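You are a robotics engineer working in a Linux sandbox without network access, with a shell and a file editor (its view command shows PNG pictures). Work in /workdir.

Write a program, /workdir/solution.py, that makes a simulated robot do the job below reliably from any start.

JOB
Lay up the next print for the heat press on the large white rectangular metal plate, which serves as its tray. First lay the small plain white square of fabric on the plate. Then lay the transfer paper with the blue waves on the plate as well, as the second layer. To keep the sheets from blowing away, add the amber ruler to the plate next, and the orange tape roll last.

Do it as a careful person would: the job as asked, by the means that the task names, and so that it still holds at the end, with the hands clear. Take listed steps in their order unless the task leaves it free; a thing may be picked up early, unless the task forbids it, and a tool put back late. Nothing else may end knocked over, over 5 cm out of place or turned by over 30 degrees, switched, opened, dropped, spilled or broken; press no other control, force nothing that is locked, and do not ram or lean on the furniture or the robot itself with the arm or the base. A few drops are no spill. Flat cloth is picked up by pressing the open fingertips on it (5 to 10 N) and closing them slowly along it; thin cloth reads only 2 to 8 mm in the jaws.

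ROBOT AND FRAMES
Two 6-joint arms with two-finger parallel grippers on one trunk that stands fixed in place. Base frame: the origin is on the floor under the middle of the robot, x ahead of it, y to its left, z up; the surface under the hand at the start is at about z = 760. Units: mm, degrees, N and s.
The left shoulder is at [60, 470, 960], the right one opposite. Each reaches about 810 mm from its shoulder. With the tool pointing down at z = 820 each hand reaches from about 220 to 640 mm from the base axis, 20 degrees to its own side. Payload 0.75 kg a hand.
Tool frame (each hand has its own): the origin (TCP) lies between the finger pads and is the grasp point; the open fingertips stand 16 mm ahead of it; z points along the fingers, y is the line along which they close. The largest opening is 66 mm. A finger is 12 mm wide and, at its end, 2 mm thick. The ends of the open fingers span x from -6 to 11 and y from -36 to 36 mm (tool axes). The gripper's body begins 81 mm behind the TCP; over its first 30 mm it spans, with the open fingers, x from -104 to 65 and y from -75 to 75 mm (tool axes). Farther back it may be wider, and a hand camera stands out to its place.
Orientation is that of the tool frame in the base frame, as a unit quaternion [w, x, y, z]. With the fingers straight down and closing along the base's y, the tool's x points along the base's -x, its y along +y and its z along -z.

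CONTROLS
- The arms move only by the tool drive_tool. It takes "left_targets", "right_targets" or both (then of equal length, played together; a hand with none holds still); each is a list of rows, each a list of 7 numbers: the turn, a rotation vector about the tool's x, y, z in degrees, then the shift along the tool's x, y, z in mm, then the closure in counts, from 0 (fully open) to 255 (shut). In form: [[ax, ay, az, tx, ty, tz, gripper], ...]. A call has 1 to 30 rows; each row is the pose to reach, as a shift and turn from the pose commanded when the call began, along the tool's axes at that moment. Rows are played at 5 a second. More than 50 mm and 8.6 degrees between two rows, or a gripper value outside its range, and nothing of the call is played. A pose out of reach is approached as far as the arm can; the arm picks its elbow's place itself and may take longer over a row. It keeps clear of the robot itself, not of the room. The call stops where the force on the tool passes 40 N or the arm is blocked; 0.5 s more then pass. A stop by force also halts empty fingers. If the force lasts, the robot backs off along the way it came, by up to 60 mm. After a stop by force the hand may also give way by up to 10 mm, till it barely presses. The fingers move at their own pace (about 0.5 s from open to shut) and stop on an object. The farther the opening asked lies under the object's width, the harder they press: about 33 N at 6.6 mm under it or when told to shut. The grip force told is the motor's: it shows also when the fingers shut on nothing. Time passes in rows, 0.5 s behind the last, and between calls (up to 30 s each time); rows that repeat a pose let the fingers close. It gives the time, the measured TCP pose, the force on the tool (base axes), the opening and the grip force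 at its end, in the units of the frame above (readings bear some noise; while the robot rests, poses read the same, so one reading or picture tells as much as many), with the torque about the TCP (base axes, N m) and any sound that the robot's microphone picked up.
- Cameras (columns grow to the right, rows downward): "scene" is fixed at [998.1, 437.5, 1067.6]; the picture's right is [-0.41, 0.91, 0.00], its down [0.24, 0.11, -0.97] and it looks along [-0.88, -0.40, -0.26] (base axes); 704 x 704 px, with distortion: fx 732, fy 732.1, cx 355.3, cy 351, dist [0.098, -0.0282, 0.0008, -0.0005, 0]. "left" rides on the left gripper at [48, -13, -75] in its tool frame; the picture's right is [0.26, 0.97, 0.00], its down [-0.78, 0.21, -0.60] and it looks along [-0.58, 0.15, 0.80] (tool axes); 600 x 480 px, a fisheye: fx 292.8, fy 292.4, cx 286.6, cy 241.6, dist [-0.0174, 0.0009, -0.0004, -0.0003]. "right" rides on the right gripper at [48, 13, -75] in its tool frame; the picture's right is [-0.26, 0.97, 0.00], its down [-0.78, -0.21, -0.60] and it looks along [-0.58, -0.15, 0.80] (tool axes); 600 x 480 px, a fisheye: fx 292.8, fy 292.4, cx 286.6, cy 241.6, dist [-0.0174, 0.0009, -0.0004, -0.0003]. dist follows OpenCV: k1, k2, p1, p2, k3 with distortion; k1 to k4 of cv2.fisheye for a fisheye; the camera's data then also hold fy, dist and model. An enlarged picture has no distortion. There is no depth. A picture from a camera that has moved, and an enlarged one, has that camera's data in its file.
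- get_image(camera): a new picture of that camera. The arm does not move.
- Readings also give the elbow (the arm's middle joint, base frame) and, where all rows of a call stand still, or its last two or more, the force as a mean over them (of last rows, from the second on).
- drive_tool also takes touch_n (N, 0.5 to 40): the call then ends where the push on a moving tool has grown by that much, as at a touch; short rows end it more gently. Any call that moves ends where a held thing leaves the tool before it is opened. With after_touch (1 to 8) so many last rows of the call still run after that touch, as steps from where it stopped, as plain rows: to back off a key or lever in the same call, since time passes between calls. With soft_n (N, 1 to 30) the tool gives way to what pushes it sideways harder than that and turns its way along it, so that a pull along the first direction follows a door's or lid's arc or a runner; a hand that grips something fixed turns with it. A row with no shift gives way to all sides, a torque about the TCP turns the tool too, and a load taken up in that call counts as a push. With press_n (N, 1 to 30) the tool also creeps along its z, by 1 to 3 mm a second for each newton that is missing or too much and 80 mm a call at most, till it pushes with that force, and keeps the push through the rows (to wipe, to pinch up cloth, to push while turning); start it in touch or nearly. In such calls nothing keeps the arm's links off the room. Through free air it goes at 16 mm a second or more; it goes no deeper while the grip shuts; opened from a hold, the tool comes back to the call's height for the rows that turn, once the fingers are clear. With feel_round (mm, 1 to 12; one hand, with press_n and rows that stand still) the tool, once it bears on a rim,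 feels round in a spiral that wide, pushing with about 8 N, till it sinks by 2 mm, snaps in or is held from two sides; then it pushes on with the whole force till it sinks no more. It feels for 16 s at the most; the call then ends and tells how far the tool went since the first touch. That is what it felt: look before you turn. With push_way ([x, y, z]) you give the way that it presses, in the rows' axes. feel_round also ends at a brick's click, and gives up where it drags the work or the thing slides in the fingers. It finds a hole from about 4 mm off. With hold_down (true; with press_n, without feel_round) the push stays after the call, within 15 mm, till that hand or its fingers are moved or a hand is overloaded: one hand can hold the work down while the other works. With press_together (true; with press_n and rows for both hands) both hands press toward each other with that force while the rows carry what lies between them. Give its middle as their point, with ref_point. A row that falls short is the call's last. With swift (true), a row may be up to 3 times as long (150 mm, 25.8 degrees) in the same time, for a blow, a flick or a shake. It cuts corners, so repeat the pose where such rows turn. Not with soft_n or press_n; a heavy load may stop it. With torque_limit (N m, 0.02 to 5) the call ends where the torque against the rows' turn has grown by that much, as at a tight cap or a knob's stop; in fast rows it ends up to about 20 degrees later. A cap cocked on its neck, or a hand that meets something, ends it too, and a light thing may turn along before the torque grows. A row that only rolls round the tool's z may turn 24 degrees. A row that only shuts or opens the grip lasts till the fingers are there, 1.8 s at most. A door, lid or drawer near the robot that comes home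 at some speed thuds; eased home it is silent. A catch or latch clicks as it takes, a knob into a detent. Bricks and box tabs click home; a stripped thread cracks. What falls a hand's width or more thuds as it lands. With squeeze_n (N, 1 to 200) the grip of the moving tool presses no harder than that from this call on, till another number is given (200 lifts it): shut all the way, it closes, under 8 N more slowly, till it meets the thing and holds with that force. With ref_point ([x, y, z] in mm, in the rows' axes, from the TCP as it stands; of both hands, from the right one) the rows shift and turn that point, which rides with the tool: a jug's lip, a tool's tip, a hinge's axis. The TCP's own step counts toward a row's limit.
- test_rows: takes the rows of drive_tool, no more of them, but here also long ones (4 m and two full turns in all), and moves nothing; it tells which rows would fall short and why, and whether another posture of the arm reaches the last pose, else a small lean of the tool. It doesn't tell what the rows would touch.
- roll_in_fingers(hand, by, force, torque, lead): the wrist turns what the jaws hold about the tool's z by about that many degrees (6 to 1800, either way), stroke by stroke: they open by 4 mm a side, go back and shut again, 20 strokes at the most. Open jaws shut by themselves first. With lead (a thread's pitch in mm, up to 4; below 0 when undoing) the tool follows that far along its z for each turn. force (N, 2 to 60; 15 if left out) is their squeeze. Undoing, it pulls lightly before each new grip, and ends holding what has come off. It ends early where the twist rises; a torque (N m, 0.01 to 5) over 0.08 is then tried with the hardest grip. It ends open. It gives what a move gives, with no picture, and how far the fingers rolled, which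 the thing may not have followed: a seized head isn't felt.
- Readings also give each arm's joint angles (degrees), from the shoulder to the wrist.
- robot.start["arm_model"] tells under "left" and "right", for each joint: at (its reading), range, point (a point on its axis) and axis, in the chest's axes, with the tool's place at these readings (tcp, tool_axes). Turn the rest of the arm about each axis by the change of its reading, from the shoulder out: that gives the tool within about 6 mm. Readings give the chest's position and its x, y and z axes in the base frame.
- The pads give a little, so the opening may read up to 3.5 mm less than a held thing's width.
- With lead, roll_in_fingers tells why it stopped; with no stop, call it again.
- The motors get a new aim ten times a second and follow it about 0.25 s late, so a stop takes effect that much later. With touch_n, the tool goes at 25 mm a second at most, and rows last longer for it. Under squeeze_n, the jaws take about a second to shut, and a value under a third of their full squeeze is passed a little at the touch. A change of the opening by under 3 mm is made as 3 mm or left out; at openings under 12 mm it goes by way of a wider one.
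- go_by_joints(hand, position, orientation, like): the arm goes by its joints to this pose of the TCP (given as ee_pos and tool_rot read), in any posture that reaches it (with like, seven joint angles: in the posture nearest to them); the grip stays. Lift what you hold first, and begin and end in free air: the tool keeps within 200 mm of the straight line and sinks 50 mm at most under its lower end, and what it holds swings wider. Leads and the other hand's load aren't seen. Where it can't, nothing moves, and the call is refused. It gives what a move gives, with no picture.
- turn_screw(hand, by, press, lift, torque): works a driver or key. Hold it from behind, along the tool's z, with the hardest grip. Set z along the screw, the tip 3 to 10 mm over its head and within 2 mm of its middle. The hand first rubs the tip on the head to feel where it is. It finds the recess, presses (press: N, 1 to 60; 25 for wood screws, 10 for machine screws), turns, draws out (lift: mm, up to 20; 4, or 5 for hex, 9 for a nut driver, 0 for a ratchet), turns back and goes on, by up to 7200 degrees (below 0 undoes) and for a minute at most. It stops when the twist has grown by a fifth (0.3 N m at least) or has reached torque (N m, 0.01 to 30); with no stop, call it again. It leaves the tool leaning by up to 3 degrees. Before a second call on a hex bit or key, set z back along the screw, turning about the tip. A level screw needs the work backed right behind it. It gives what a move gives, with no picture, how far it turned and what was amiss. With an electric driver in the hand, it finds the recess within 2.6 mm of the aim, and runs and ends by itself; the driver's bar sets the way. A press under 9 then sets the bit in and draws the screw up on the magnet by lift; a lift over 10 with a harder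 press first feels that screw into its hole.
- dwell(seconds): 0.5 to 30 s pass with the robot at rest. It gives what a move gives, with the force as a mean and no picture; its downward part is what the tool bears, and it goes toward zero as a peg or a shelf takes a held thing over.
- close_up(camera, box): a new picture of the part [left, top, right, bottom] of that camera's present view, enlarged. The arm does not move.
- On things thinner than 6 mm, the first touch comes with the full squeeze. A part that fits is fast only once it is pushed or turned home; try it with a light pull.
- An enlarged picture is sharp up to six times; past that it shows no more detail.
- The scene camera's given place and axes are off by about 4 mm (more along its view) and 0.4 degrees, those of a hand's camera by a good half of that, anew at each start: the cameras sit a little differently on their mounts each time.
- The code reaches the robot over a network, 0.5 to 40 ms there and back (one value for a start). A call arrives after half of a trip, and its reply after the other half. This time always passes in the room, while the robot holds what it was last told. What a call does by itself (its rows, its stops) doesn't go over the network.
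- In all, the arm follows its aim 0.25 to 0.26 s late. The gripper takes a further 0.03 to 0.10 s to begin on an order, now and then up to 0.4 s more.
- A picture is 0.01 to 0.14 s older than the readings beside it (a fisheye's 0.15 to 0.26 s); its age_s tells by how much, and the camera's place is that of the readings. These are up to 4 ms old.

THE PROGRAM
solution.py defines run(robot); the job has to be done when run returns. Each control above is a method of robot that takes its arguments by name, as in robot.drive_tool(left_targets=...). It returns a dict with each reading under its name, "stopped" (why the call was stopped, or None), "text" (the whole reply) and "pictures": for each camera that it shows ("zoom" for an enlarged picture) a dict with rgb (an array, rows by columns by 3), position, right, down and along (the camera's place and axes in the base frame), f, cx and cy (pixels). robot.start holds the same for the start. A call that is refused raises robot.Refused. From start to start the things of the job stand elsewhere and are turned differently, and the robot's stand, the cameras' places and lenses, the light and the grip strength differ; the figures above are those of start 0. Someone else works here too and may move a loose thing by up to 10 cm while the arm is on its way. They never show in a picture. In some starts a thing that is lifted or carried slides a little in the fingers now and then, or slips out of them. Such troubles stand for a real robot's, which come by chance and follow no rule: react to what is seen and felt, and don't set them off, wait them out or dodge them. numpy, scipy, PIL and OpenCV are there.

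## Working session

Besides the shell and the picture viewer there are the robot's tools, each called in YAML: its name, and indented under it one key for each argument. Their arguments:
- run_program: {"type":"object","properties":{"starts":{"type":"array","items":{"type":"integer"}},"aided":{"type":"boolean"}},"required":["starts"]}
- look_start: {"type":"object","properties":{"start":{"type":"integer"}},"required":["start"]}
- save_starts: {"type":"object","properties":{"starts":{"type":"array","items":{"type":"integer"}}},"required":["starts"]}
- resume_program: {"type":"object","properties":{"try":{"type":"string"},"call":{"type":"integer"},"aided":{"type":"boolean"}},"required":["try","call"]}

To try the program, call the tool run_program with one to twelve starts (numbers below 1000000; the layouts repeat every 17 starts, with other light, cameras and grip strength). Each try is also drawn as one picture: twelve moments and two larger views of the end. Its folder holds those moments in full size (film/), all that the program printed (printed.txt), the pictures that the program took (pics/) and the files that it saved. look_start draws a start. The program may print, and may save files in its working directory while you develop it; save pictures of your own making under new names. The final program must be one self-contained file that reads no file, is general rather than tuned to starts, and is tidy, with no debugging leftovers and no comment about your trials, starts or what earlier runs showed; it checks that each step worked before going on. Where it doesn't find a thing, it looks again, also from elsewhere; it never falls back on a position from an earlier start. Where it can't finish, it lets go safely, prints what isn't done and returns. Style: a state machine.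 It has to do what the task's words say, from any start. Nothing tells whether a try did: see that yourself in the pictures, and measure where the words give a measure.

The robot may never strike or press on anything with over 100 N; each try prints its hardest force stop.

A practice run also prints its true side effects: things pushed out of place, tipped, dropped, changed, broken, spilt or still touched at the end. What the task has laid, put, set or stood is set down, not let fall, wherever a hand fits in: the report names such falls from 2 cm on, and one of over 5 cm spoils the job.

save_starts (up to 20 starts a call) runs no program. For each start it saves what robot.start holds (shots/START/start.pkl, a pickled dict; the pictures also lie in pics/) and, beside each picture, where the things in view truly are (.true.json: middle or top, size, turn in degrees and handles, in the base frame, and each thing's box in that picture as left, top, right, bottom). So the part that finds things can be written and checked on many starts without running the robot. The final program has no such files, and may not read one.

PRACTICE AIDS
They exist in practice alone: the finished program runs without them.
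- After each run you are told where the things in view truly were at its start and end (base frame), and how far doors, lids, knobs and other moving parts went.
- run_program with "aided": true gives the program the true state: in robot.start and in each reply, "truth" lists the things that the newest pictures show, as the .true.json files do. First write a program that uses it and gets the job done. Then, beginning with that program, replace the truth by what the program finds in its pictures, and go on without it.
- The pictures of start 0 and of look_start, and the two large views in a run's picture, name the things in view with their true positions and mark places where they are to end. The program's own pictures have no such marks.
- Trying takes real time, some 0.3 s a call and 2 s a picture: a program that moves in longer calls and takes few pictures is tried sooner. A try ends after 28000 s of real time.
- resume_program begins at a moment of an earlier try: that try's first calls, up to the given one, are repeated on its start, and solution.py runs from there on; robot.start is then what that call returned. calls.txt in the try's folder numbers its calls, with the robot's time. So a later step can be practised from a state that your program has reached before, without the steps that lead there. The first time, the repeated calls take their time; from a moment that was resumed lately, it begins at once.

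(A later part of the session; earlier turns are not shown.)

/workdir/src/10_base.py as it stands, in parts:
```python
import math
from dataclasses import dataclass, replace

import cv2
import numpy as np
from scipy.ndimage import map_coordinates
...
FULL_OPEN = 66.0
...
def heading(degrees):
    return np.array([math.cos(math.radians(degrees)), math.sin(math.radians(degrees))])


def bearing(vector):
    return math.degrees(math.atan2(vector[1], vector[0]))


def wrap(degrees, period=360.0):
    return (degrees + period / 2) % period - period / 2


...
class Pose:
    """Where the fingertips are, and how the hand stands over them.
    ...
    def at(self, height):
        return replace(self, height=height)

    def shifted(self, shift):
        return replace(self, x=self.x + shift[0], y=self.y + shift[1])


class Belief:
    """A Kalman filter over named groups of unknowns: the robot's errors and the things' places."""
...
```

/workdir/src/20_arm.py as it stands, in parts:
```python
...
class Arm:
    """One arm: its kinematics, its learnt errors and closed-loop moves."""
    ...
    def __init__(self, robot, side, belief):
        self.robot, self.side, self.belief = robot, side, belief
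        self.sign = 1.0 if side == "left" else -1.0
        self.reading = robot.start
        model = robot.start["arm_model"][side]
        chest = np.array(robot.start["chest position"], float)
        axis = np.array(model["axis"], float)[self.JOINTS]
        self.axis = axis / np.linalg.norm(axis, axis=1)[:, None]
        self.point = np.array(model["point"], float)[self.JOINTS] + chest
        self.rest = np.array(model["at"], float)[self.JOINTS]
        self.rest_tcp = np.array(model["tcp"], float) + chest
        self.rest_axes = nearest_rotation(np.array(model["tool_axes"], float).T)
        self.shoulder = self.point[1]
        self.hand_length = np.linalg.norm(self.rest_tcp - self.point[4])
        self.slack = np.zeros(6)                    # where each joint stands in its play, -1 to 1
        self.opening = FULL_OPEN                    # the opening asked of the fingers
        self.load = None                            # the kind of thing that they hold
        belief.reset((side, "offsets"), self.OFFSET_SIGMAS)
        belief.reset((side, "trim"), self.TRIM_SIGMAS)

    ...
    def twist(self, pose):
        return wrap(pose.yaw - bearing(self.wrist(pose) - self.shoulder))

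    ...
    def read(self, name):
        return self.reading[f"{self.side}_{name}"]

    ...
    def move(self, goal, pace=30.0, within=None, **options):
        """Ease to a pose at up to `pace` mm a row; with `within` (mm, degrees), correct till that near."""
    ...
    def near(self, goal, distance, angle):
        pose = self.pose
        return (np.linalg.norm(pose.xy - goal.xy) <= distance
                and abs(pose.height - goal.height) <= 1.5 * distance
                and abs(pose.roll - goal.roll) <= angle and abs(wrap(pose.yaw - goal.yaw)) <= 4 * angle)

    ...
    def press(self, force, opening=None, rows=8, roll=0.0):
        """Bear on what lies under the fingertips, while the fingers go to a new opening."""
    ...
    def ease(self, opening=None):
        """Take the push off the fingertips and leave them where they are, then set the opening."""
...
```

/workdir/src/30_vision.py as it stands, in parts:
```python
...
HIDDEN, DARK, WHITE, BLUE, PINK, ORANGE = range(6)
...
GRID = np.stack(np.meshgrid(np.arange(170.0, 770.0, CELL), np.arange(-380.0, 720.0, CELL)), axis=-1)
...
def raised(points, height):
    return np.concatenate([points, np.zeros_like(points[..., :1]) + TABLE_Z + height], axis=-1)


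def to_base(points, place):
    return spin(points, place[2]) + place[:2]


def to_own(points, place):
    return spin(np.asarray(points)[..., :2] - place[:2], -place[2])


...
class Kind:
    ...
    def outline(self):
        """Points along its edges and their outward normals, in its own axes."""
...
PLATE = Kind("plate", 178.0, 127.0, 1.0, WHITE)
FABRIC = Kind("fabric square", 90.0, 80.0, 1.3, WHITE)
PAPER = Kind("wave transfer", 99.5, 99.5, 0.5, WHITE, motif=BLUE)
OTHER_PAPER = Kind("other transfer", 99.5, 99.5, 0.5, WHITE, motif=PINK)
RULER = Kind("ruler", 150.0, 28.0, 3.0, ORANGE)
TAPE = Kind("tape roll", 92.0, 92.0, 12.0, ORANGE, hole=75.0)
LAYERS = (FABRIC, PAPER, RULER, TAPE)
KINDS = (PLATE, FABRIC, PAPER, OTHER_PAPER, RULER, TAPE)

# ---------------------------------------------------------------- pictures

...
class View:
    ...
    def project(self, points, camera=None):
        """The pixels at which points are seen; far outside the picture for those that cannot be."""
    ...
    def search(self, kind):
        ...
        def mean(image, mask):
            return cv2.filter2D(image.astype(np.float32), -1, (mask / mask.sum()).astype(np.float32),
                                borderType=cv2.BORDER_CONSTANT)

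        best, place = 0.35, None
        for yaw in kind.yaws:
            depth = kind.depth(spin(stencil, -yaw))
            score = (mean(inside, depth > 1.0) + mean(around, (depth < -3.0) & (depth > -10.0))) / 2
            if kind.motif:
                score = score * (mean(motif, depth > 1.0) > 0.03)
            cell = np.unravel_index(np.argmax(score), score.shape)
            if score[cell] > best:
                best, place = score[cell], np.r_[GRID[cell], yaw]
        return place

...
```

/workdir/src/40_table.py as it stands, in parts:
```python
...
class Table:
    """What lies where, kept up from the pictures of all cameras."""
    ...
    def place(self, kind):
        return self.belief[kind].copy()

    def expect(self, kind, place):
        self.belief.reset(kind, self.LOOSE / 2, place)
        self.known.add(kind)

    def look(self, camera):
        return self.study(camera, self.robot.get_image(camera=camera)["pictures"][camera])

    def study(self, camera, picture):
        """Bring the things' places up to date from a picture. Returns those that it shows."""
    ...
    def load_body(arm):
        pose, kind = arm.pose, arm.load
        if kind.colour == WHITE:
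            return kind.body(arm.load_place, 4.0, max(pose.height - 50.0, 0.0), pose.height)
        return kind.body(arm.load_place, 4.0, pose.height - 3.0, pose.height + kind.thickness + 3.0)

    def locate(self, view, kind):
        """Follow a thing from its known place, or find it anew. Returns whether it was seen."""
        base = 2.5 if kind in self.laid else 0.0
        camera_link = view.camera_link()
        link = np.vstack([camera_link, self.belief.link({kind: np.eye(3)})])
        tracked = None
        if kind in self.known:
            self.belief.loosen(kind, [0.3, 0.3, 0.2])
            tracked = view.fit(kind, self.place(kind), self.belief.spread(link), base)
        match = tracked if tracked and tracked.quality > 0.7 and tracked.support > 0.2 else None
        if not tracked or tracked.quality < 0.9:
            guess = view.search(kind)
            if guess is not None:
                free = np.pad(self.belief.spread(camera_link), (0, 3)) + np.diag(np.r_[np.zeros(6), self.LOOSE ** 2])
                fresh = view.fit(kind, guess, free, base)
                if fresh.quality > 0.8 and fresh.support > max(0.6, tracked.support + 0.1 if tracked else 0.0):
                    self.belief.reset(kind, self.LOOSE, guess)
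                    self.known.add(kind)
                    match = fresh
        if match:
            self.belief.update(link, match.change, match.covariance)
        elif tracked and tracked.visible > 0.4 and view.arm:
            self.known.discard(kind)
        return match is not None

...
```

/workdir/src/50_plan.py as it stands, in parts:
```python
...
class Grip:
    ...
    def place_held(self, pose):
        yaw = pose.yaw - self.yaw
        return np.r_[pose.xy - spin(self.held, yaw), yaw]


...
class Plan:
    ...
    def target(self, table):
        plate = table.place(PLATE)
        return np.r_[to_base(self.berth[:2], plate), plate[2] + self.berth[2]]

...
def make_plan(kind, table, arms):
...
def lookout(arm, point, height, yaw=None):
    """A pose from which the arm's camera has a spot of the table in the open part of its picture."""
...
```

```bash
cd /workdir; python - <<'E'
s=open('src/30_vision.py').read()
s=s.replace('''            cell = np.unravel_index(np.argmax(score), score.shape)''','''            cell = np.unravel_index(np.argmax(score * (GRID[..., 0] > 225.0)), score.shape)''')
open('src/30_vision.py','w').write(s)
s=open('src/40_table.py').read()
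s=s.replace("        if not tracked or tracked.quality < 0.9:\n","        if not tracked or (view.arm and tracked.quality < 0.9):\n")
s=s.replace("arm.load_place","arm.grip.place_held(pose)")
open('src/40_table.py','w').write(s)
s=open('src/20_arm.py').read()
s=s.replace("        self.load = None                            # the kind of thing that they hold\n","        self.load = self.grip = None                # what they hold, and how\n")
open('src/20_arm.py','w').write(s)
E
cat > src/60_job.py <<'E'


# ---------------------------------------------------------------- the job

class State(Enum):
    SURVEY = auto()
    FIND = auto()
    APPROACH = auto()
    GRASP = auto()
    CARRY = auto()
    LAY = auto()
    CHECK = auto()
    RECOVER = auto()
    FINISH = auto()
    DONE = auto()


TRAVEL = 95.0                   # fingertip height that clears everything on the table
HANG = {FABRIC: 50.0, PAPER: 65.0, RULER: 5.0, TAPE: 7.0}       # how far a thing hangs below the fingertips
PINCH_FORCE = 8.0
SPOTS = [np.array([x, y]) for x in (320.0, 500.0) for y in (-150.0, 100.0, 330.0, 540.0)]


class Job:
    def __init__(self, robot):
        self.robot = robot
        belief = Belief()
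        self.arms = {side: Arm(robot, side, belief) for side in ("left", "right")}
        self.table = Table(robot, belief, self.arms)
        self.plan = None
        self.tries = Counter()

    def run(self):
        state = State.SURVEY
        while state is not State.DONE:
            state = getattr(self, state.name.lower())()

    @property
    def layer(self):
        """The next thing to go on the plate."""
        return LAYERS[len(self.table.laid)]

    # -- getting about

    def rise(self, arm, height=TRAVEL):
        if arm.pose.height < height - 15.0:
            return arm.move(arm.pose.at(height), pace=20.0)
        return None

    def park(self, arm):
        pose = Pose(330.0, 40.0 + 440.0 * arm.sign, 220.0, -15.0 * arm.sign, 5.0)
        if not arm.near(pose, 30.0, 10.0):
            self.rise(arm)
            arm.move(pose, pace=45.0)

    def travel(self, arm, pose):
        """Take an empty hand to a pose high over the table, with the other one out of its way."""
        for other in self.arms.values():
            if other is not arm:
                self.park(other)
        return self.rise(arm) or arm.move(pose, pace=45.0)

    def inspect(self, point, height=210.0):
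        """Look at a spot of the table with the handier arm. Returns the things seen."""
        for arm in sorted(self.arms.values(), key=lambda arm: np.linalg.norm(point - arm.shoulder[:2])):
            pose = lookout(arm, point, height)
            if pose and not arm.load:
                arm.opening = FULL_OPEN
                self.travel(arm, pose)
                return self.table.look(arm.side)
        return []

    def seek(self, kind):
        """Look for a thing: first where it was, then ever farther from there."""
        table = self.table
        if kind not in table.known:
            table.look("scene")
        last = table.place(kind)[:2]
        spots = sorted(SPOTS, key=lambda spot: np.linalg.norm(spot - last))
        for spot in [last] + spots + [spot + (70.0, -110.0) for spot in spots]:
            if kind in table.known:
                break
            self.inspect(spot)
        return kind in table.known

    # -- states

    def survey(self):
        for camera in ("right", "left", "scene"):
            self.table.study(camera, self.robot.start["pictures"][camera])
        for kind in (PLATE, *reversed(LAYERS)):
            self.seek(kind)
        self.inspect(self.table.place(PLATE)[:2] + (40.0, 0.0))
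        return State.FIND

    def find(self):
        if len(self.table.laid) == len(LAYERS):
            return State.FINISH
        kind = self.layer
        self.tries[kind] += 1
        if self.tries[kind] > 8 or not (self.seek(PLATE) and self.seek(kind)):
            return State.FINISH
        self.plan = make_plan(kind, self.table, self.arms.values())
        return State.APPROACH if self.plan else State.FINISH

    def approach(self):
        """Come down on the thing in stages, and look again at each."""
        plan, table = self.plan, self.table
        arm, planned = plan.arm, plan.pick(table)
        arm.opening = plan.grip.opening
        if self.travel(arm, planned.at(TRAVEL)):
            return State.RECOVER
        for height, within in ((40.0, None), (plan.kind.thickness + 9.0, (2.5, 0.5)), (None, None)):
            seen = plan.kind in table.look(arm.side)
            pick = plan.pick(table)
            if not seen and height == 40.0:
                table.known.discard(plan.kind)
            if plan.kind not in table.known or np.linalg.norm(pick.xy - planned.xy) > 20.0:
                return State.FIND
            if height and arm.move(pick.backed(height), pace=15.0, within=within):
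                return State.RECOVER
        return State.GRASP

    def grasp(self):
        plan, table = self.plan, self.table
        arm, kind, pick = plan.arm, plan.kind, plan.pick(table)
        if arm.move(pick.backed(4.0), pace=6.0):
            return State.RECOVER
        if kind.colour == WHITE:
            arm.press(PINCH_FORCE)
            table.look(arm.side)
            for _ in range(4):
                miss = pick.roll - arm.pose.roll
                if abs(miss) < 0.15:
                    break
                arm.press(PINCH_FORCE, rows=2, roll=miss)
            for _ in range(3):
                if not arm.press(PINCH_FORCE, 0.0):
                    break
        else:
            arm.press(2.0)
            arm.press(2.0, 0.0, rows=4)
        arm.ease()
        arm.load, arm.grip = kind, plan.grip
        if not self.holds(arm) or arm.move(arm.pose.at(HANG[kind] + 20.0), pace=12.0) or not self.holds(arm):
            return State.RECOVER
        return State.CARRY

    @staticmethod
    def holds(arm):
        low, high = {RULER: (22.0, 33.0), TAPE: (3.5, 14.0)}.get(arm.load, (0.4, 10.0))
        return low < arm.width < high

    def carry(self):
        plan, table = self.plan, self.table
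        arm, kind = plan.arm, plan.kind
        if arm.move(plan.put(table).at(HANG[kind] + 20.0), pace=25.0) or not self.holds(arm):
            return State.RECOVER
        table.look(arm.side)
        return State.LAY

    def lay(self):
        plan, table = self.plan, self.table
        arm, kind, put = plan.arm, plan.kind, plan.put(table)
        if kind is PAPER:
            inward = plan.target(table)[:2] - put.xy
            arm.move(put.at(50.0).shifted(inward * 0.7), pace=12.0, within=(3.0, 1.0))
        elif kind is FABRIC:
            arm.move(put.at(45.0), pace=12.0, within=(3.0, 1.0))
        else:
            arm.move(put.backed(16.0), pace=8.0, within=(1.5, 0.5))
        arm.move(put.backed(7.0), pace=8.0)
        arm.press(2.0)
        if not self.holds(arm):
            return State.RECOVER
        if kind is FABRIC:
            arm.press(2.0, plan.grip.opening, rows=6)
            arm.ease()
        else:
            arm.ease(arm.width + 16.0)
        arm.load = None
        table.expect(kind, plan.grip.place_held(arm.pose))
        table.laid.append(kind)
        arm.move(arm.pose.at(TRAVEL), pace=15.0)
        return State.CHECK

    def check(self):
        arm = self.plan.arm
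        arm.opening = FULL_OPEN
        self.travel(arm, lookout(arm, self.table.place(PLATE)[:2], 170.0))
        self.table.look(arm.side)
        return State.FIND

    def recover(self):
        arm = self.plan.arm
        arm.ease(self.plan.grip.opening)
        arm.load = None
        self.rise(arm)
        self.table.known.discard(self.plan.kind)
        return State.FIND

    def finish(self):
        for arm in self.arms.values():
            self.park(arm)
        left = LAYERS[len(self.table.laid):]
        print("Not on the plate: " + ", ".join(kind.name for kind in left) if left else "The print is laid up.")
        return State.DONE


def run(robot):
    Job(robot).run()
E
python - <<'E'
s=open('/workdir/src/10_base.py').read()
s=s.replace("import math\nfrom dataclasses import dataclass, replace\n","import math\nfrom collections import Counter\nfrom dataclasses import dataclass, replace\nfrom enum import Enum, auto\n")
s=s.replace('''    def shifted(self, shift):''','''    def backed(self, height):
        """The pose from which the fingers, going along their own line, come to this spot of the table."""
        return self.at(height).shifted(-height * math.tan(math.radians(self.lean)) * heading(self.yaw))

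    def shifted(self, shift):''')
open('/workdir/src/10_base.py','w').write(s)
E
cat > dev/wrap.py <<'E'


# ---- dev logging
import pickle, os, traceback
START=int(os.getcwd().split('start')[-1]) if 'start' in os.getcwd() else 0
NAMES={PLATE:'blank photo plate',FABRIC:'blank fabric patch',PAPER:'wave transfer',OTHER_PAPER:'flower transfer',RULER:'amber ruler',TAPE:'heat tape roll'}
PAL=np.array([[60,0,90],[0,0,0],[255,255,255],[0,120,255],[255,80,200],[255,150,0]],np.uint8)
OUT=open('out.txt','w',buffering=1); TRUTH={}; REC=[]; CALLS=[0]; JOB=[None]
def say(*a): print('%3d'%CALLS[0],*a,file=OUT)
def fmt(p): return '(%.1f %.1f h%.1f y%.1f l%.1f r%.2f)'%(p.x,p.y,p.height,p.yaw,p.lean,p.roll)
def tplace(k):
    t=TRUTH[NAMES[k]]
    if 'own_corners' in t:
        c=np.array(t['own_corners']); return np.r_[c.mean(0)[:2],bearing(c[1]-c[0]+c[2]-c[3])]
    return np.r_[t['centre'][:2],t['yaw']+(90 if k is PLATE else 0)]
def tdesc(k):
    if NAMES[k] not in TRUTH: return '?'
    t=TRUTH[NAMES[k]]; p=tplace(k); pl=tplace(PLATE) if NAMES[PLATE] in TRUTH else np.zeros(3); o=to_own(p[:2],pl)
    s='%s at %.0f %.0f y%.0f onplate %.0f %.0f y%.0f'%(k.name[:3],*p,*o,wrap(p[2]-pl[2],90))
    if 'own_corners' in t: s+=' open %.2f top %.0f cz %s'%(t['lies_open'],t['top_z']-760,[int(c[2]-760) for c in t['own_corners']])
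    else: s+=' z %s tilt %s'%([int(z-760) for z in t['foot_top_z']],t.get('tilt'))
    return s
class Proxy:
    def __init__(s,r):
        s.r=r; s.start=r.start; s.Refused=r.Refused; s.note(r.start)
    def note(s,rep):
        for t in rep.get('truth') or []: TRUTH[t['name']]=t
        return rep
    def __getattr__(s,n):
        def f(**k):
            CALLS[0]+=1; rep=s.note(getattr(s.r,n)(**k))
            if rep['stopped']: say('   STOP',rep['stopped'][:110])
            return rep
        return f
def hook(cls,name,after):
    old=getattr(cls,name)
    def new(self,*a,**k):
        r=old(self,*a,**k); after(self,r,*a,**k); return r
    setattr(cls,name,new)
def _mv(a,r,goal,**k):
    p=a.pose; say('   move',a.side[0],fmt(goal),'err %.1f %.1f h%.1f y%.1f r%.2f w%.1f'%(p.x-goal.x,p.y-goal.y,p.height-goal.height,wrap(p.yaw-goal.yaw),p.roll-goal.roll,a.width))
def _pr(n): return lambda a,r,*x,**k: say('  ',n,np.round(x,1).tolist(),{q:round(v,2) for q,v in k.items()},fmt(a.pose),'w',a.width,'ff',a.read('finger_force'),'F',a.read('force'))
def _st(t,seen,camera,picture):
    v=t.view; im=(picture['rgb']*.75+PAL[v.classes]*.25).astype(np.uint8)
    for k in t.known:
        for u in v.project(raised(to_base(k.outline()[0],t.place(k)),k.thickness)):
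            if abs(u).max()<2000: cv2.circle(im,(int(round(u[0])),int(round(u[1]))),1,(0,255,0) if k in seen else (255,0,0),-1)
    cv2.imwrite('v%03d_%s.jpg'%(CALLS[0],camera),im[...,::-1])
    a=t.arms.get(camera); REC.append(('c%d'%CALLS[0],camera,{k:x for k,x in a.reading.items() if k not in('pictures','arm_model')} if a else None,picture,list(TRUTH.values())))
    say('   look',camera[0],' '.join('%s%s'%(k.name[:3],np.round(t.place(k)[:2]-tplace(k)[:2]).astype(int).tolist() if NAMES[k] in TRUTH else '') for k in seen),'| unk',[k.name[:3] for k in KINDS if k not in t.known],fmt(a.pose) if a else '')
    j=JOB[0]
    if j and j.plan and TRUTH and (j.plan.arm.load or j.plan.kind in t.laid or j.plan.kind not in seen): say('      T',tdesc(j.plan.kind))
hook(Arm,'move',_mv); hook(Arm,'press',_pr('press')); hook(Arm,'ease',_pr('ease')); hook(Table,'study',_st)
for _s in State:
    if _s is not State.DONE:
        def _f(j,r,_s=_s):
            p=j.plan; say(_s.name,'->',r.name,'%s %s grip %s y%d o%d lean %d/%d berth %s tw %d/%d'%(p.kind.name,p.arm.side,np.round(p.grip.taken).tolist(),p.grip.yaw,p.grip.opening,p.pick_lean,p.put_lean,np.round(p.berth).tolist(),p.arm.twist(p.pick(j.table)),p.arm.twist(p.put(j.table))) if r is State.APPROACH else '')
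        hook(Job,_s.name.lower(),_f)
def run(robot):
    px=Proxy(robot); JOB[0]=j=Job(px)
    try: j.run()
    except Exception: traceback.print_exc(file=OUT); raise
    finally:
        pickle.dump((dict(robot.start),REC),open('log.pkl','wb')); cv2.imwrite('clutter.png',(j.table.clutter*40+100).astype(np.uint8))
    if TRUTH:
        for k in (PLATE,*LAYERS): say('END',tdesc(k))
    for h in j.arms: say(h,np.round(j.table.belief[h,'offsets'],1),np.round(j.table.belief[h,'mount'],2))
E
cat > dev/build.sh <<'E'
cd /workdir; cat src/[1-6]*.py "$@" > solution.py; python -m py_compile solution.py && rm -rf __pycache__
E
sh dev/build.sh dev/wrap.py
```

```text
(no output)
```

run_program:
  starts: [0,4,2,3]
  aided: true

```text
start 0: the program ran to its end; ended at 249 s after 120 calls; force stops 0; side effects: none; picture: runs/010_start0/film.png
truly, at the start (base frame, mm): blank fabric patch middle [440.0, -140.0, 761.0], its own corners [[397.0, -98.0, 761.0], [403.0, -188.0, 761.0], [483.0, -182.0, 761.0], [477.0, -92.0, 761.0]], 100% lying open; blank photo plate middle [339.0, 118.0, 761.0], turned 104.0 degrees; wave transfer middle [320.0, -140.0, 760.0], its own corners [[275.0, -86.0, 760.0], [266.0, -186.0, 760.0], [365.0, -194.0, 760.0], [374.0, -95.0, 760.0]], 100% lying open; amber ruler middle [454.0, 289.0, 761.0], turned 92.0 degrees; heat tape roll middle [335.0, 309.0, 766.0], turned -4.0 degrees; flower transfer middle [570.0, 420.0, 760.0], its own corners [[515.0, 464.0, 760.0], [526.0, 365.0, 760.0], [625.0, 375.0, 760.0], [615.0, 475.0, 760.0]], 100% lying open; lint roller middle [523.0, 204.0, 786.0], turned -86.0 degrees; sticky roll middle [526.0, 150.0, 786.0], turned to 0.0 degrees (shut 0.0, open 360.0)
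truly, at the end (base frame, mm): blank fabric patch middle [353.0, 121.0, 762.0], its own corners [[328.0, 67.0, 762.0], [410.0, 102.0, 762.0], [379.0, 176.0, 762.0], [297.0, 140.0, 762.0]], 100% lying open; blank photo plate middle [339.0, 118.0, 761.0], turned 104.0 degrees; wave transfer middle [373.0, 140.0, 763.0], its own corners [[305.0, 157.0, 761.0], [357.0, 72.0, 767.0], [442.0, 123.0, 761.0], [390.0, 209.0, 761.0]], 100% lying open; amber ruler middle [338.0, 172.0, 764.0], turned -171.0 degrees; heat tape roll middle [348.0, 107.0, 769.0], turned -36.0 degrees; flower transfer middle [570.0, 420.0, 760.0], its own corners [[515.0, 464.0, 760.0], [526.0, 365.0, 760.0], [625.0, 375.0, 760.0], [615.0, 475.0, 760.0]], 100% lying open; lint roller middle [523.0, 204.0, 786.0], turned -86.0 degrees; sticky roll middle [526.0, 150.0, 786.0], turned to 0.0 degrees (shut 0.0, open 360.0)
truly, parts that move: sticky roll turns from 0 (shut) to 360 (open) degrees: 0 at the start, 0 to 0 on the way, 0 at the end
The print is laid up.

start 4: the program ran to its end; ended at 222 s after 105 calls; force stops 0; side effects: none; picture: runs/010_start4/film.png
truly, at the start (base frame, mm): blank fabric patch middle [440.0, -140.0, 761.0], its own corners [[397.0, -98.0, 761.0], [403.0, -188.0, 761.0], [483.0, -182.0, 761.0], [477.0, -92.0, 761.0]], 100% lying open; blank photo plate middle [339.0, 19.0, 761.0], turned 122.0 degrees; wave transfer middle [320.0, -140.0, 760.0], its own corners [[275.0, -86.0, 760.0], [266.0, -185.0, 760.0], [365.0, -194.0, 760.0], [374.0, -95.0, 760.0]], 100% lying open; amber ruler middle [416.0, 234.0, 761.0], turned -151.0 degrees; heat tape roll middle [255.0, 268.0, 766.0], turned 37.0 degrees; lint roller middle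 [523.0, 106.0, 786.0], turned -86.0 degrees; sticky roll middle [526.0, 52.0, 786.0], turned to 0.0 degrees (shut 0.0, open 360.0); flower transfer middle [570.0, 420.0, 760.0], its own corners [[515.0, 464.0, 760.0], [526.0, 365.0, 760.0], [625.0, 376.0, 760.0], [614.0, 475.0, 760.0]], 100% lying open
truly, at the end (base frame, mm): blank fabric patch middle [350.0, 14.0, 762.0], its own corners [[370.0, -19.0, 762.0], [404.0, 9.0, 762.0], [353.0, 71.0, 762.0], [302.0, 1.0, 763.0]], 86% lying open; blank photo plate middle [339.0, 19.0, 761.0], turned 121.0 degrees; wave transfer middle [361.0, 25.0, 763.0], its own corners [[291.0, 33.0, 761.0], [351.0, -45.0, 761.0], [431.0, 15.0, 761.0], [370.0, 95.0, 761.0]], 100% lying open; amber ruler middle [319.0, 58.0, 764.0], turned 30.0 degrees; heat tape roll middle [349.0, 5.0, 770.0], turned -3.0 degrees; flower transfer middle [570.0, 420.0, 760.0], its own corners [[515.0, 464.0, 760.0], [526.0, 365.0, 760.0], [625.0, 376.0, 760.0], [614.0, 475.0, 760.0]], 100% lying open; lint roller middle [523.0, 106.0, 786.0], turned -86.0 degrees
truly, parts that move: sticky roll turns from 0 (shut) to 360 (open) degrees: 0 at the start, 0 to 0 on the way, 0 at the end
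The print is laid up.

start 2: the program ran to its end; ended at 239 s after 130 calls; force stops 4, the hardest at 40 N; side effects: amber ruler tipped; picture: runs/010_start2/film.png
truly, at the start (base frame, mm): blank fabric patch middle [490.0, -90.0, 761.0], its own corners [[447.0, -48.0, 761.0], [453.0, -138.0, 761.0], [533.0, -132.0, 761.0], [527.0, -42.0, 761.0]], 100% lying open; blank photo plate middle [512.0, 50.0, 761.0], turned -90.0 degrees; wave transfer middle [370.0, -90.0, 760.0], its own corners [[325.0, -36.0, 760.0], [316.0, -136.0, 760.0], [415.0, -144.0, 760.0], [424.0, -45.0, 760.0]], 100% lying open; amber ruler middle [582.0, 220.0, 761.0], turned -90.0 degrees; heat tape roll middle [489.0, 180.0, 766.0], turned 37.0 degrees; lint roller middle [685.0, 110.0, 786.0], turned -86.0 degrees; flower transfer middle [620.0, 470.0, 760.0], its own corners [[565.0, 514.0, 760.0], [576.0, 415.0, 760.0], [675.0, 425.0, 760.0], [665.0, 525.0, 760.0]], 100% lying open; sticky roll middle [688.0, 56.0, 786.0], turned to 0.0 degrees (shut 0.0, open 360.0)
truly, at the end (base frame, mm): blank fabric patch middle [502.0, 42.0, 762.0], its own corners [[474.0, -9.0, 762.0], [558.0, 21.0, 762.0], [529.0, 94.0, 762.0], [446.0, 64.0, 762.0]], 100% lying open; blank photo plate middle [512.0, 50.0, 761.0], turned -90.0 degrees; wave transfer middle [467.0, -41.0, 763.0], its own corners [[409.0, -7.0, 764.0], [430.0, -99.0, 760.0], [527.0, -77.0, 760.0], [502.0, 19.0, 763.0]], 100% lying open; amber ruler middle [511.0, 96.0, 764.0], turned -2.0 degrees; heat tape roll middle [512.0, 36.0, 769.0], turned -27.0 degrees; flower transfer middle [620.0, 470.0, 760.0], its own corners [[565.0, 514.0, 760.0], [576.0, 415.0, 760.0], [675.0, 425.0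, 760.0], [665.0, 525.0, 760.0]], 100% lying open
truly, parts that move: sticky roll turns from 0 (shut) to 360 (open) degrees: 0 at the start, 0 to 0 on the way, 0 at the end
The print is laid up.

start 3: the program ran to its end; ended at 236 s after 117 calls; force stops 0; side effects: amber ruler tipped; picture: runs/010_start3/film.png
truly, at the start (base frame, mm): blank fabric patch middle [490.0, -40.0, 761.0], its own corners [[447.0, 2.0, 761.0], [453.0, -88.0, 761.0], [533.0, -82.0, 761.0], [527.0, 8.0, 761.0]], 100% lying open; blank photo plate middle [346.0, 215.0, 761.0], turned -11.0 degrees; wave transfer middle [370.0, -40.0, 760.0], its own corners [[325.0, 14.0, 760.0], [316.0, -86.0, 760.0], [415.0, -94.0, 760.0], [424.0, 5.0, 760.0]], 100% lying open; amber ruler middle [438.0, 559.0, 761.0], turned -124.0 degrees; heat tape roll middle [332.0, 423.0, 766.0], turned -46.0 degrees; lint roller middle [573.0, 329.0, 786.0], turned -86.0 degrees; sticky roll middle [576.0, 275.0, 786.0], turned to 0.0 degrees (shut 0.0, open 360.0); flower transfer middle [620.0, 520.0, 760.0], its own corners [[565.0, 564.0, 760.0], [576.0, 465.0, 760.0], [675.0, 475.0, 760.0], [665.0, 575.0, 760.0]], 100% lying open
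truly, at the end (base frame, mm): blank fabric patch middle [348.0, 204.0, 762.0], its own corners [[322.0, 258.0, 762.0], [298.0, 172.0, 762.0], [374.0, 150.0, 762.0], [398.0, 236.0, 762.0]], 100% lying open; blank photo plate middle [346.0, 215.0, 761.0], turned -11.0 degrees; wave transfer middle [356.0, 218.0, 763.0], its own corners [[299.0, 179.0, 762.0], [394.0, 160.0, 761.0], [414.0, 257.0, 761.0], [316.0, 277.0, 761.0]], 100% lying open; amber ruler middle [277.0, 227.0, 762.0], turned 78.0 degrees; heat tape roll middle [358.0, 205.0, 770.0], turned -64.0 degrees; lint roller middle [573.0, 329.0, 786.0], turned -86.0 degrees; flower transfer middle [620.0, 520.0, 760.0], its own corners [[565.0, 564.0, 760.0], [576.0, 465.0, 760.0], [675.0, 475.0, 760.0], [665.0, 575.0, 760.0]], 100% lying open; sticky roll middle [576.0, 275.0, 786.0], turned to 0.0 degrees (shut 0.0, open 360.0)
truly, parts that move: sticky roll turns from 0 (shut) to 360 (open) degrees: 0 at the start, 0 to 0 on the way, 0 at the end
The print is laid up.
```

```bash
cd /workdir; cut -c1-190 runs/010_start0/out.txt
```

```text
  0    look r pla[3, 2] fab[-8, -2] wav[-8, 3] rul[11, -3] | unk ['oth', 'tap'] (345.1 -52.8 h197.2 y-0.5 l-1.8 r-0.52)
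  0    look l pla[-2, 1] rul[0, 0] oth[2, -1] | unk ['tap'] (448.5 398.9 h184.7 y-4.1 l-0.8 r0.35)
  0    look s pla[-2, 0] fab[-2, -1] wav[-1, 0] oth[1, 0] tap[0, 0] | unk [] 
  1    move r (330.0 -400.0 h220.0 y15.0 l5.0 r0.00) err -0.3 0.2 h-1.9 y-0.2 r1.16 w65.9
  2    move l (382.0 114.4 h210.0 y-33.6 l0.0 r0.00) err -0.1 0.6 h-6.2 y0.2 r0.61 w65.9
  3    look l pla[-1, 0] wav[-2, 0] oth[0, 0] rul[0, 0] tap[-1, 0] | unk [] (381.4 115.1 h202.6 y-33.2 l-1.0 r0.74)
  3 SURVEY -> FIND 
  3 FIND -> APPROACH fabric square right grip [0.0, 0.0] y270 o28 lean 10/25 berth [0.0, 0.0, 180.0] tw -39/45
  4    move l (330.0 480.0 h220.0 y-15.0 l5.0 r0.00) err -1.7 -0.8 h-1.8 y-0.1 r-0.72 w65.9
  5    move r (437.7 -140.7 h95.0 y363.9 l10.0 r0.00) err -1.2 -3.0 h-3.2 y0.1 r-0.70 w28.0
  6    look r fab[-2, -1] | unk [] (436.2 -143.6 h91.7 y4.1 l10.0 r-0.69)
  7    move r (430.8 -141.2 h40.0 y363.9 l10.0 r0.00) err 0.9 0.5 h-2.3 y-0.2 r-0.41 w28.0
  8    look r fab[-2, -1] wav[-2, 0] | unk [] (432.0 -140.6 h37.9 y3.7 l10.1 r-0.37)
 10    move r (436.1 -140.7 h10.3 y363.9 l10.0 r0.00) err -0.6 -0.9 h-3.7 y0.1 r-0.18 w28.0
 11    look r fab[-2, 0] | unk [] (435.7 -141.6 h6.5 y4.0 l9.8 r-0.17)
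 11 APPROACH -> GRASP 
 12    move r (437.3 -140.5 h4.0 y363.9 l10.0 r0.00) err -0.1 0.4 h0.0 y0.2 r0.14 w28.0
 13    press [8.0] {} (443.4 -136.2 h0.6 y4.3 l11.0 r0.77) w 28.1 ff 0.2 F [-9.0, -7.4, 12.3]
 14    look r fab[-4, -1] | unk [] (442.4 -136.9 h-2.8 y4.4 l11.0 r0.77)
 15    press [8.0] {'rows': 2, 'roll': -0.77} (444.0 -136.7 h-2.9 y4.0 l11.0 r0.23) w 28.0 ff 0.1 F [-12.2, -10.0, 12.2]
 16    press [8.0] {'rows': 2, 'roll': -0.23} (444.5 -136.3 h-2.9 y4.0 l11.0 r0.22) w 28.0 ff 0.1 F [-12.0, -10.5, 12.8]
 17    press [8.0] {'rows': 2, 'roll': -0.22} (444.9 -135.9 h-2.9 y4.1 l11.0 r0.10) w 28.0 ff 0.1 F [-11.2, -10.4, 12.4]
 18    press [8.0, 0.0] {} (446.1 -134.1 h-2.9 y4.0 l11.5 r0.08) w 1.8 ff 32.7 F [-7.3, -4.7, 12.7]
 19    ease [] {} (446.8 -133.7 h-2.4 y4.1 l11.6 r0.06) w 1.8 ff 32.8 F [-2.8, -3.4, -2.6]
 20    move r (446.8 -133.7 h70.0 y4.1 l11.6 r0.06) err -0.3 1.1 h-1.1 y0.2 r0.33 w1.7
 20 GRASP -> CARRY 
 22    move r (338.6 118.4 h70.0 y464.4 l25.0 r0.00) err -0.9 1.0 h-2.6 y0.3 r0.06 w1.8
 23    look r pla[0, 1] rul[1, 2] | unk [] (338.3 118.1 h69.0 y-255.2 l24.7 r0.02)
 23       T fab at 342 126 y20 onplate -5 -7 y6 open 0.33 top 92 cz [32, 31, 56, 48]
 23 CARRY -> LAY 
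 24    move r (338.8 119.3 h45.0 y464.3 l25.0 r0.00) err 0.3 -0.6 h-4.5 y0.3 r-0.03 w1.8
 25    move r (339.6 116.1 h7.0 y464.3 l25.0 r0.00) err -2.9 -0.9 h-6.3 y0.2 r0.55 w1.7
 26    press [2.0] {} (337.9 117.6 h0.4 y-255.5 l25.1 r0.41) w 1.8 ff 33.1 F [-12.6, -20.8, 8.0]
 27    press [2.0, 28.0] {'rows': 6} (338.4 119.1 h-0.0 y-255.4 l25.0 r0.06) w 28.1 ff 0.0 F [-11.6, -20.0, 7.4]
 28    ease [] {} (339.0 120.3 h2.4 y-255.4 l25.2 r-0.07) w 28.3 ff 0.1 F [-9.1, -15.8, -0.3]
 29    move r (339.0 120.3 h95.0 y-255.4 l25.2 r-0.07) err -0.9 1.5 h-0.8 y0.0 r-0.07 w28.3
 29 LAY -> CHECK 
 30    move r (307.7 87.9 h170.0 y45.3 l16.0 r0.00) err -0.8 0.8 h-0.7 y0.2 r-0.23 w65.9
 31    look r pla[-1, 1] wav[-1, 2] oth[0, 2] rul[1, 1] | unk [] (306.6 88.0 h169.9 y45.4 l15.8 r-0.14)
 31       T fab at 341 119 y21 onplate -2 -0 y7 open 1.00 top 5 cz [2, 2, 2, 2]
 31 CHECK -> FIND 
 31 FIND -> APPROACH wave transfer right grip [0.0, 42.0] y0 o44 lean 5/20 berth [0.0, 0.0, 90.0] tw 28/42
 32    move r (277.0 -135.0 h95.0 y84.9 l5.0 r-0.60) err -2.7 0.8 h3.0 y0.1 r0.02 w44.0
 33    look r pla[-1, 1] wav[-2, 0] oth[-1, 0] rul[1, 0] tap[-1, 2] | unk [] (274.1 -135.0 h97.5 y85.1 l5.4 r-0.54)
 34    move r (276.0 -139.7 h40.0 y84.9 l5.0 r-0.60) err -0.2 0.5 h5.5 y0.2 r-0.20 w44.0
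 35    look r pla[-1, 1] wav[-2, 0] oth[-1, 0] rul[1, 0] tap[-1, 2] | unk [] (276.3 -139.0 h45.5 y85.1 l5.6 r-0.74)
 37    move r (276.2 -137.4 h9.5 y84.9 l5.0 r-0.60) err -1.0 -0.6 h-1.0 y0.1 r0.02 w44.0
 38    look r pla[-1, 1] wav[-2, 0] rul[1, 0] tap[-1, 3] | unk ['oth'] (275.3 -138.3 h8.5 y85.0 l4.8 r-0.55)
 38 APPROACH -> GRASP 
 39    move r (276.0 -137.3 h4.0 y84.9 l5.0 r-0.60) err -0.2 1.7 h-0.2 y0.1 r0.13 w44.0
 40    press [8.0] {} (278.2 -132.4 h-1.7 y85.0 l6.0 r-0.96) w 43.8 ff 0.0 F [-4.8, -5.9, 13.6]
 41    look r pla[-1, 1] wav[-4, -2] rul[1, 0] tap[-1, 3] | unk ['oth'] (277.0 -133.9 h-2.2 y85.0 l6.0 r-0.96)
 42    press [8.0] {'rows': 2, 'roll': 0.36} (277.6 -133.2 h-2.2 y84.8 l6.1 r-0.71) w 43.8 ff 0.0 F [-8.4, -11.8, 14.9]
 43    press [8.0, 0.0] {} (281.3 -133.1 h-1.8 y85.0 l6.3 r-0.95) w 5.7 ff 3.9 F [-0.6, -2.1, 13.2]
 44    ease [] {} (279.9 -130.2 h-1.1 y85.1 l6.4 r-0.88) w 1.4 ff 33.2 F [-2.5, -5.3, -2.2]
 45    move r (279.9 -130.2 h85.0 y85.1 l6.4 r-0.88) err 0.7 1.4 h-1.2 y-0.1 r0.15 w1.4
 45 GRASP -> CARRY 
 46    move r (318.5 113.9 h85.0 y104.2 l20.0 r0.00) err 3.1 1.7 h0.4 y-0.1 r0.11 w1.4
 47    look r pla[-1, 1] | unk ['oth'] (321.5 115.7 h86.2 y-255.9 l19.6 r0.14)
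 47       T wav at 346 124 y-82 onplate -9 -4 y-6 open 0.78 top 111 cz [100, 84, 39, 69]
 47 CARRY -> LAY 
 50    move r (331.8 117.2 h50.0 y104.2 l20.0 r0.00) err 1.0 -0.5 h-2.0 y0.3 r-0.04 w1.4
 51    move r (319.1 111.4 h7.0 y104.2 l20.0 r0.00) err -0.5 -0.7 h0.5 y0.3 r-0.07 w1.4
 52    press [2.0] {} (320.4 122.7 h16.7 y-255.5 l21.7 r-1.37) w 1.4 ff 33.4 F [-13.2, -26.3, 2.0]
 53    ease [17.4] {} (320.9 124.5 h17.3 y-255.7 l22.1 r-1.74) w 17.4 ff 0.0 F [12.5, 22.1, -3.2]
 54    move r (320.9 124.5 h95.0 y-255.7 l22.1 r-1.74) err 1.6 1.4 h9.0 y0.3 r-0.61 w17.4
 54 LAY -> CHECK 
 55    move r (306.5 87.2 h170.0 y45.3 l16.0 r0.00) err -1.4 -0.1 h1.5 y-0.0 r-0.10 w65.9
 56    look r pla[-1, 1] rul[1, 0] oth[0, 0] | unk [] (305.5 87.1 h172.1 y45.2 l16.4 r-0.09)
 56       T wav at 358 131 y-77 onplate -21 -8 y-1 open 1.00 top 15 cz [2, 4, 2, 1]
 56 CHECK -> FIND 
 56 FIND -> APPROACH ruler left grip [0.0, 0.0] y180 o48 lean 10/10 berth [0.0, 47.0, 180.0] tw -68/68
 57    move r (330.0 -400.0 h220.0 y15.0 l5.0 r0.00) err -5.3 -0.1 h0.7 y-0.2 r1.24 w65.9
 58    move l (454.7 288.9 h95.0 y271.7 l10.0 r0.00) err -3.0 1.9 h-6.6 y0.2 r-0.75 w48.0
 59    look l oth[-1, 1] rul[-1, 0] tap[-6, -2] | unk [] (451.7 292.7 h87.5 y-87.8 l9.1 r-1.43)
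 60    move l (452.5 296.4 h40.0 y271.8 l10.0 r0.00) err 0.8 -0.1 h-4.8 y-0.4 r-0.72 w48.0
 61    look l oth[-1, 0] rul[-1, 0] | unk ['tap'] (453.4 296.2 h34.9 y-88.6 l9.5 r-0.69)
 64    move l (452.9 291.4 h12.0 y271.7 l10.0 r0.00) err -1.3 -0.4 h-1.8 y0.1 r-0.22 w48.0
 65    look l rul[-1, 0] | unk ['tap'] (451.5 291.1 h9.5 y-88.2 l10.0 r-0.19)
 65 APPROACH -> GRASP 
 66    move l (453.3 289.9 h4.0 y271.6 l10.0 r0.00) err 0.0 0.7 h1.4 y0.3 r0.13 w48.0
 67    press [2.0] {} (453.7 289.9 h-1.3 y-88.4 l10.2 r-0.01) w 48.6 ff 1.8 F [-15.2, 7.5, 9.4]
 68    press [2.0, 0.0] {'rows': 4} (455.2 288.5 h-1.4 y-88.2 l10.3 r0.47) w 26.7 ff 32.6 F [-7.5, 2.2, 6.5]
 69    ease [] {} (458.6 287.1 h0.6 y-88.3 l10.6 r0.88) w 26.7 ff 32.8 F [-0.2, 0.8, -1.1]
 70    move l (458.6 287.1 h25.0 y-88.3 l10.6 r0.88) err 1.6 -0.5 h0.4 y0.0 r0.11 w26.7
 70 GRASP -> CARRY 
 71    STOP stopped in row 13 (left hand): the held thing left the tool; the commanded pose is now the measured one
 71    move l (325.2 164.3 h25.0 y374.2 l10.0 r0.00) err 95.8 66.1 h1.3 y-61.4 r1.20 w0.0
 71 CARRY -> RECOVER 
 72    ease [48.0] {} (420.9 230.2 h26.4 y-47.2 l10.8 r1.06) w 48.4 ff 0.1 F [-3.2, 1.5, -0.7]
 73    move l (420.9 230.2 h95.0 y-47.2 l10.8 r1.06) err -1.4 2.4 h-3.9 y-0.1 r0.37 w48.4
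 73 RECOVER -> FIND 
 74    look s pla[-3, 0] oth[-1, 1] tap[-2, 1] | unk ['rul'] 
 74       T rul at 435 245 y124 onplate -124 -100 y20 z [0, 3] tilt 0
 75    move l (458.3 288.1 h210.0 y-17.2 l0.0 r0.00) err 1.0 -0.5 h0.9 y0.1 r-0.20 w65.9
 76    look l pla[-3, 0] oth[-1, 1] tap[-3, 1] rul[-2, 0] | unk [] (459.3 287.3 h211.3 y-17.4 l-0.2 r-0.18)
 76 FIND -> APPROACH ruler left grip [0.0, 0.0] y180 o48 lean 0/0 berth [0.0, 47.0, 180.0] tw -25/63
 77    move l (432.8 245.3 h95.0 y303.6 l0.0 r0.00) err 2.0 0.3 h1.6 y0.1 r-0.08 w48.0
 78    look l pla[-3, 0] oth[-1, 1] rul[-2, 0] tap[-3, 1] | unk [] (434.6 246.0 h96.5 y-56.3 l0.1 r-0.03)
 79    move l (433.1 245.4 h40.0 y303.5 l0.0 r0.00) err -0.4 -1.0 h-0.5 y-0.1 r-0.09 w48.0
 80    look l oth[-1, 1] rul[-2, 0] | unk [] (432.7 244.6 h39.6 y-56.6 l-0.1 r-0.08)
 81    move l (432.8 245.5 h12.0 y303.5 l0.0 r0.00) err -0.9 -0.5 h-1.2 y-0.2 r-0.17 w48.0
 82    look l oth[-1, 1] rul[-2, 0] | unk [] (431.8 244.7 h10.8 y-56.7 l-0.2 r-0.16)
 82 APPROACH -> GRASP 
 83    move l (432.9 245.5 h4.0 y303.5 l0.0 r0.00) err -1.4 1.2 h-2.8 y0.0 r0.08 w48.0
 84    press [2.0] {} (431.7 246.7 h-2.5 y-56.2 l-0.4 r0.14) w 47.7 ff 0.0 F [1.7, -0.1, 8.0]
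 85    press [2.0, 0.0] {'rows': 4} (432.8 247.6 h-2.2 y-56.4 l-0.2 r-0.02) w 26.7 ff 31.9 F [3.4, -2.3, 7.6]
 86    ease [] {} (432.9 247.3 h-1.9 y-56.3 l-0.1 r0.14) w 26.7 ff 32.2 F [0.3, 0.2, -3.8]
 87    move l (432.9 247.3 h25.0 y-56.3 l-0.1 r0.14) err 0.4 -0.7 h0.4 y-0.0 r-0.09 w26.7
 87 GRASP -> CARRY 
 88    move l (324.6 163.8 h25.0 y374.3 l0.0 r0.00) err 1.4 -0.8 h0.8 y-0.2 r0.02 w26.7
 89    look l tap[-3, 1] | unk [] (326.1 162.6 h25.8 y14.1 l0.3 r0.02)
 89       T rul at 331 164 y-166 onplate -3 -47 y0 z [27, 31] tilt 0
 89 CARRY -> LAY 
 91    move l (324.7 163.8 h16.0 y374.3 l0.0 r0.00) err -0.3 0.0 h0.9 y0.1 r-0.22 w26.7
 92    move l (324.7 163.8 h7.0 y374.3 l0.0 r0.00) err -0.2 1.0 h-1.8 y0.1 r0.16 w26.7
 93    press [2.0] {} (326.3 163.2 h0.8 y14.4 l-0.0 r-0.32) w 26.7 ff 31.8 F [-6.1, 6.5, 8.5]
 94    ease [42.7] {} (328.1 161.6 h1.8 y14.3 l0.0 r-0.67) w 42.8 ff 0.0 F [-7.1, 7.4, -0.7]
 95    move l (328.1 161.6 h95.0 y14.3 l0.0 r-0.67) err 1.0 -1.2 h-0.9 y0.1 r-0.17 w42.8
 95 LAY -> CHECK 
 96    move l (345.4 111.6 h170.0 y-36.3 l0.0 r0.00) err 1.0 -0.8 h1.4 y0.4 r0.11 w65.8
 97    look l pla[-3, 0] oth[-1, 1] rul[-3, 0] tap[-2, 1] | unk [] (345.9 110.5 h171.7 y-36.0 l0.5 r0.13)
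 97       T rul at 333 162 y-167 onplate -5 -44 y-1 z [1, 7] tilt 6
 97 CHECK -> FIND 
 97 FIND -> APPROACH tape roll left grip [21.0, 36.0] y-30 o32 lean 0/0 berth [0.0, -17.0, 320.0] tw -6/-8
 98    move l (353.1 346.7 h95.0 y-28.9 l0.0 r0.00) err 1.6 -1.4 h-0.2 y-0.5 r-0.64 w31.8
 99    look l pla[-3, 0] rul[-3, 0] tap[-2, 1] | unk [] (354.0 346.2 h94.4 y-29.4 l0.3 r-0.59)
100    move l (353.2 346.8 h40.0 y-29.2 l0.0 r0.00) err 2.0 -0.4 h1.8 y-0.0 r-0.06 w31.8
101    look l rul[-3, -1] tap[-2, 1] | unk [] (355.3 346.7 h41.5 y-29.2 l0.3 r-0.04)
102    move l (353.5 346.8 h21.0 y-29.3 l0.0 r0.00) err -0.5 -0.3 h0.2 y0.1 r0.06 w31.8
103    look l tap[-2, 1] | unk [] (353.1 346.5 h21.2 y-29.3 l-0.1 r0.05)
103 APPROACH -> GRASP 
104    move l (353.5 346.7 h4.0 y-29.3 l0.0 r0.00) err -0.5 0.4 h-0.8 y-0.0 r-0.04 w31.8
105    press [2.0] {} (353.0 347.0 h-2.2 y-29.4 l-0.3 r-0.05) w 31.9 ff 0.9 F [-0.9, 0.2, 14.3]
106    press [2.0, 0.0] {'rows': 4} (354.9 350.3 h-2.0 y-29.5 l-0.1 r0.00) w 8.1 ff 33.2 F [8.2, 2.4, 6.8]
107    ease [] {} (353.6 347.8 h-1.7 y-29.4 l-0.2 r-0.02) w 8.1 ff 32.9 F [0.0, 0.9, -3.9]
108    move l (353.6 347.8 h27.0 y-29.4 l-0.2 r-0.02) err 0.7 -0.8 h0.7 y-0.1 r-0.11 w8.1
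108 GRASP -> CARRY 
109    move l (374.9 125.3 h27.0 y304.3 l0.0 r0.00) err 2.0 2.1 h-0.8 y0.1 r0.69 w8.0
110    look l pla[-2, 0] rul[-3, 0] | unk [] (376.4 126.7 h26.1 y-55.5 l-0.6 r0.72)
110       T tap at 343 107 y-36 onplate -1 12 y40 z [27, 40] tilt 0
110 CARRY -> LAY 
113    move l (375.2 125.1 h16.0 y304.2 l0.0 r0.00) err 0.3 1.2 h-0.3 y0.2 r0.20 w8.0
114    move l (375.2 125.1 h7.0 y304.2 l0.0 r0.00) err 0.8 0.2 h0.8 y0.1 r0.14 w8.0
115    press [2.0] {} (377.0 124.2 h1.0 y-55.6 l0.5 r0.11) w 8.0 ff 33.5 F [-4.7, 5.4, 9.7]
116    ease [24.0] {} (377.2 123.7 h1.3 y-55.7 l0.6 r0.01) w 23.8 ff 0.1 F [2.8, -5.0, 0.6]
117    move l (377.2 123.7 h95.0 y-55.7 l0.6 r0.01) err 2.0 -0.6 h-1.8 y0.0 r0.15 w23.9
117 LAY -> CHECK 
118    move l (345.7 111.0 h170.0 y-36.3 l0.0 r0.00) err 0.9 -0.2 h3.4 y-0.2 r-0.08 w65.7
119    look l oth[-1, 1] rul[-2, 0] tap[-2, 0] | unk ['pla'] (346.5 110.8 h173.3 y-36.6 l0.7 r-0.14)
119       T tap at 348 107 y-36 onplate -6 13 y40 z [2, 16] tilt 1
119 CHECK -> FIND 
119 FIND -> FINISH 
120    move l (330.0 480.0 h220.0 y-15.0 l5.0 r0.00) err -1.3 0.3 h2.4 y0.3 r-1.53 w65.7
120 FINISH -> DONE 
120 END pla at 339 118 y194 onplate 0 0 y0 z [0, 1] tilt 0
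120 END fab at 354 121 y23 onplate -15 0 y9 open 1.00 top 4 cz [2, 2, 2, 2]
120 END wav at 374 140 y-59 onplate -39 -13 y17 open 1.00 top 8 cz [1, 7, 1, 1]
120 END rul at 338 172 y-171 onplate -12 -53 y-5 z [0, 7] tilt 4
120 END tap at 348 107 y-36 onplate -6 13 y40 z [2, 16] tilt 1
120 left [ 0.2  0.4 -0.4 -0.6  0.8 -2.9] [ 2.17  0.04 -1.74  0.19 -0.27  0.02]
120 right [-0.4  0.1  0.4  1.1  0.4 -2.1] [ 0.41  1.05 -2.08 -0.19 -0.17 -0.04]
```

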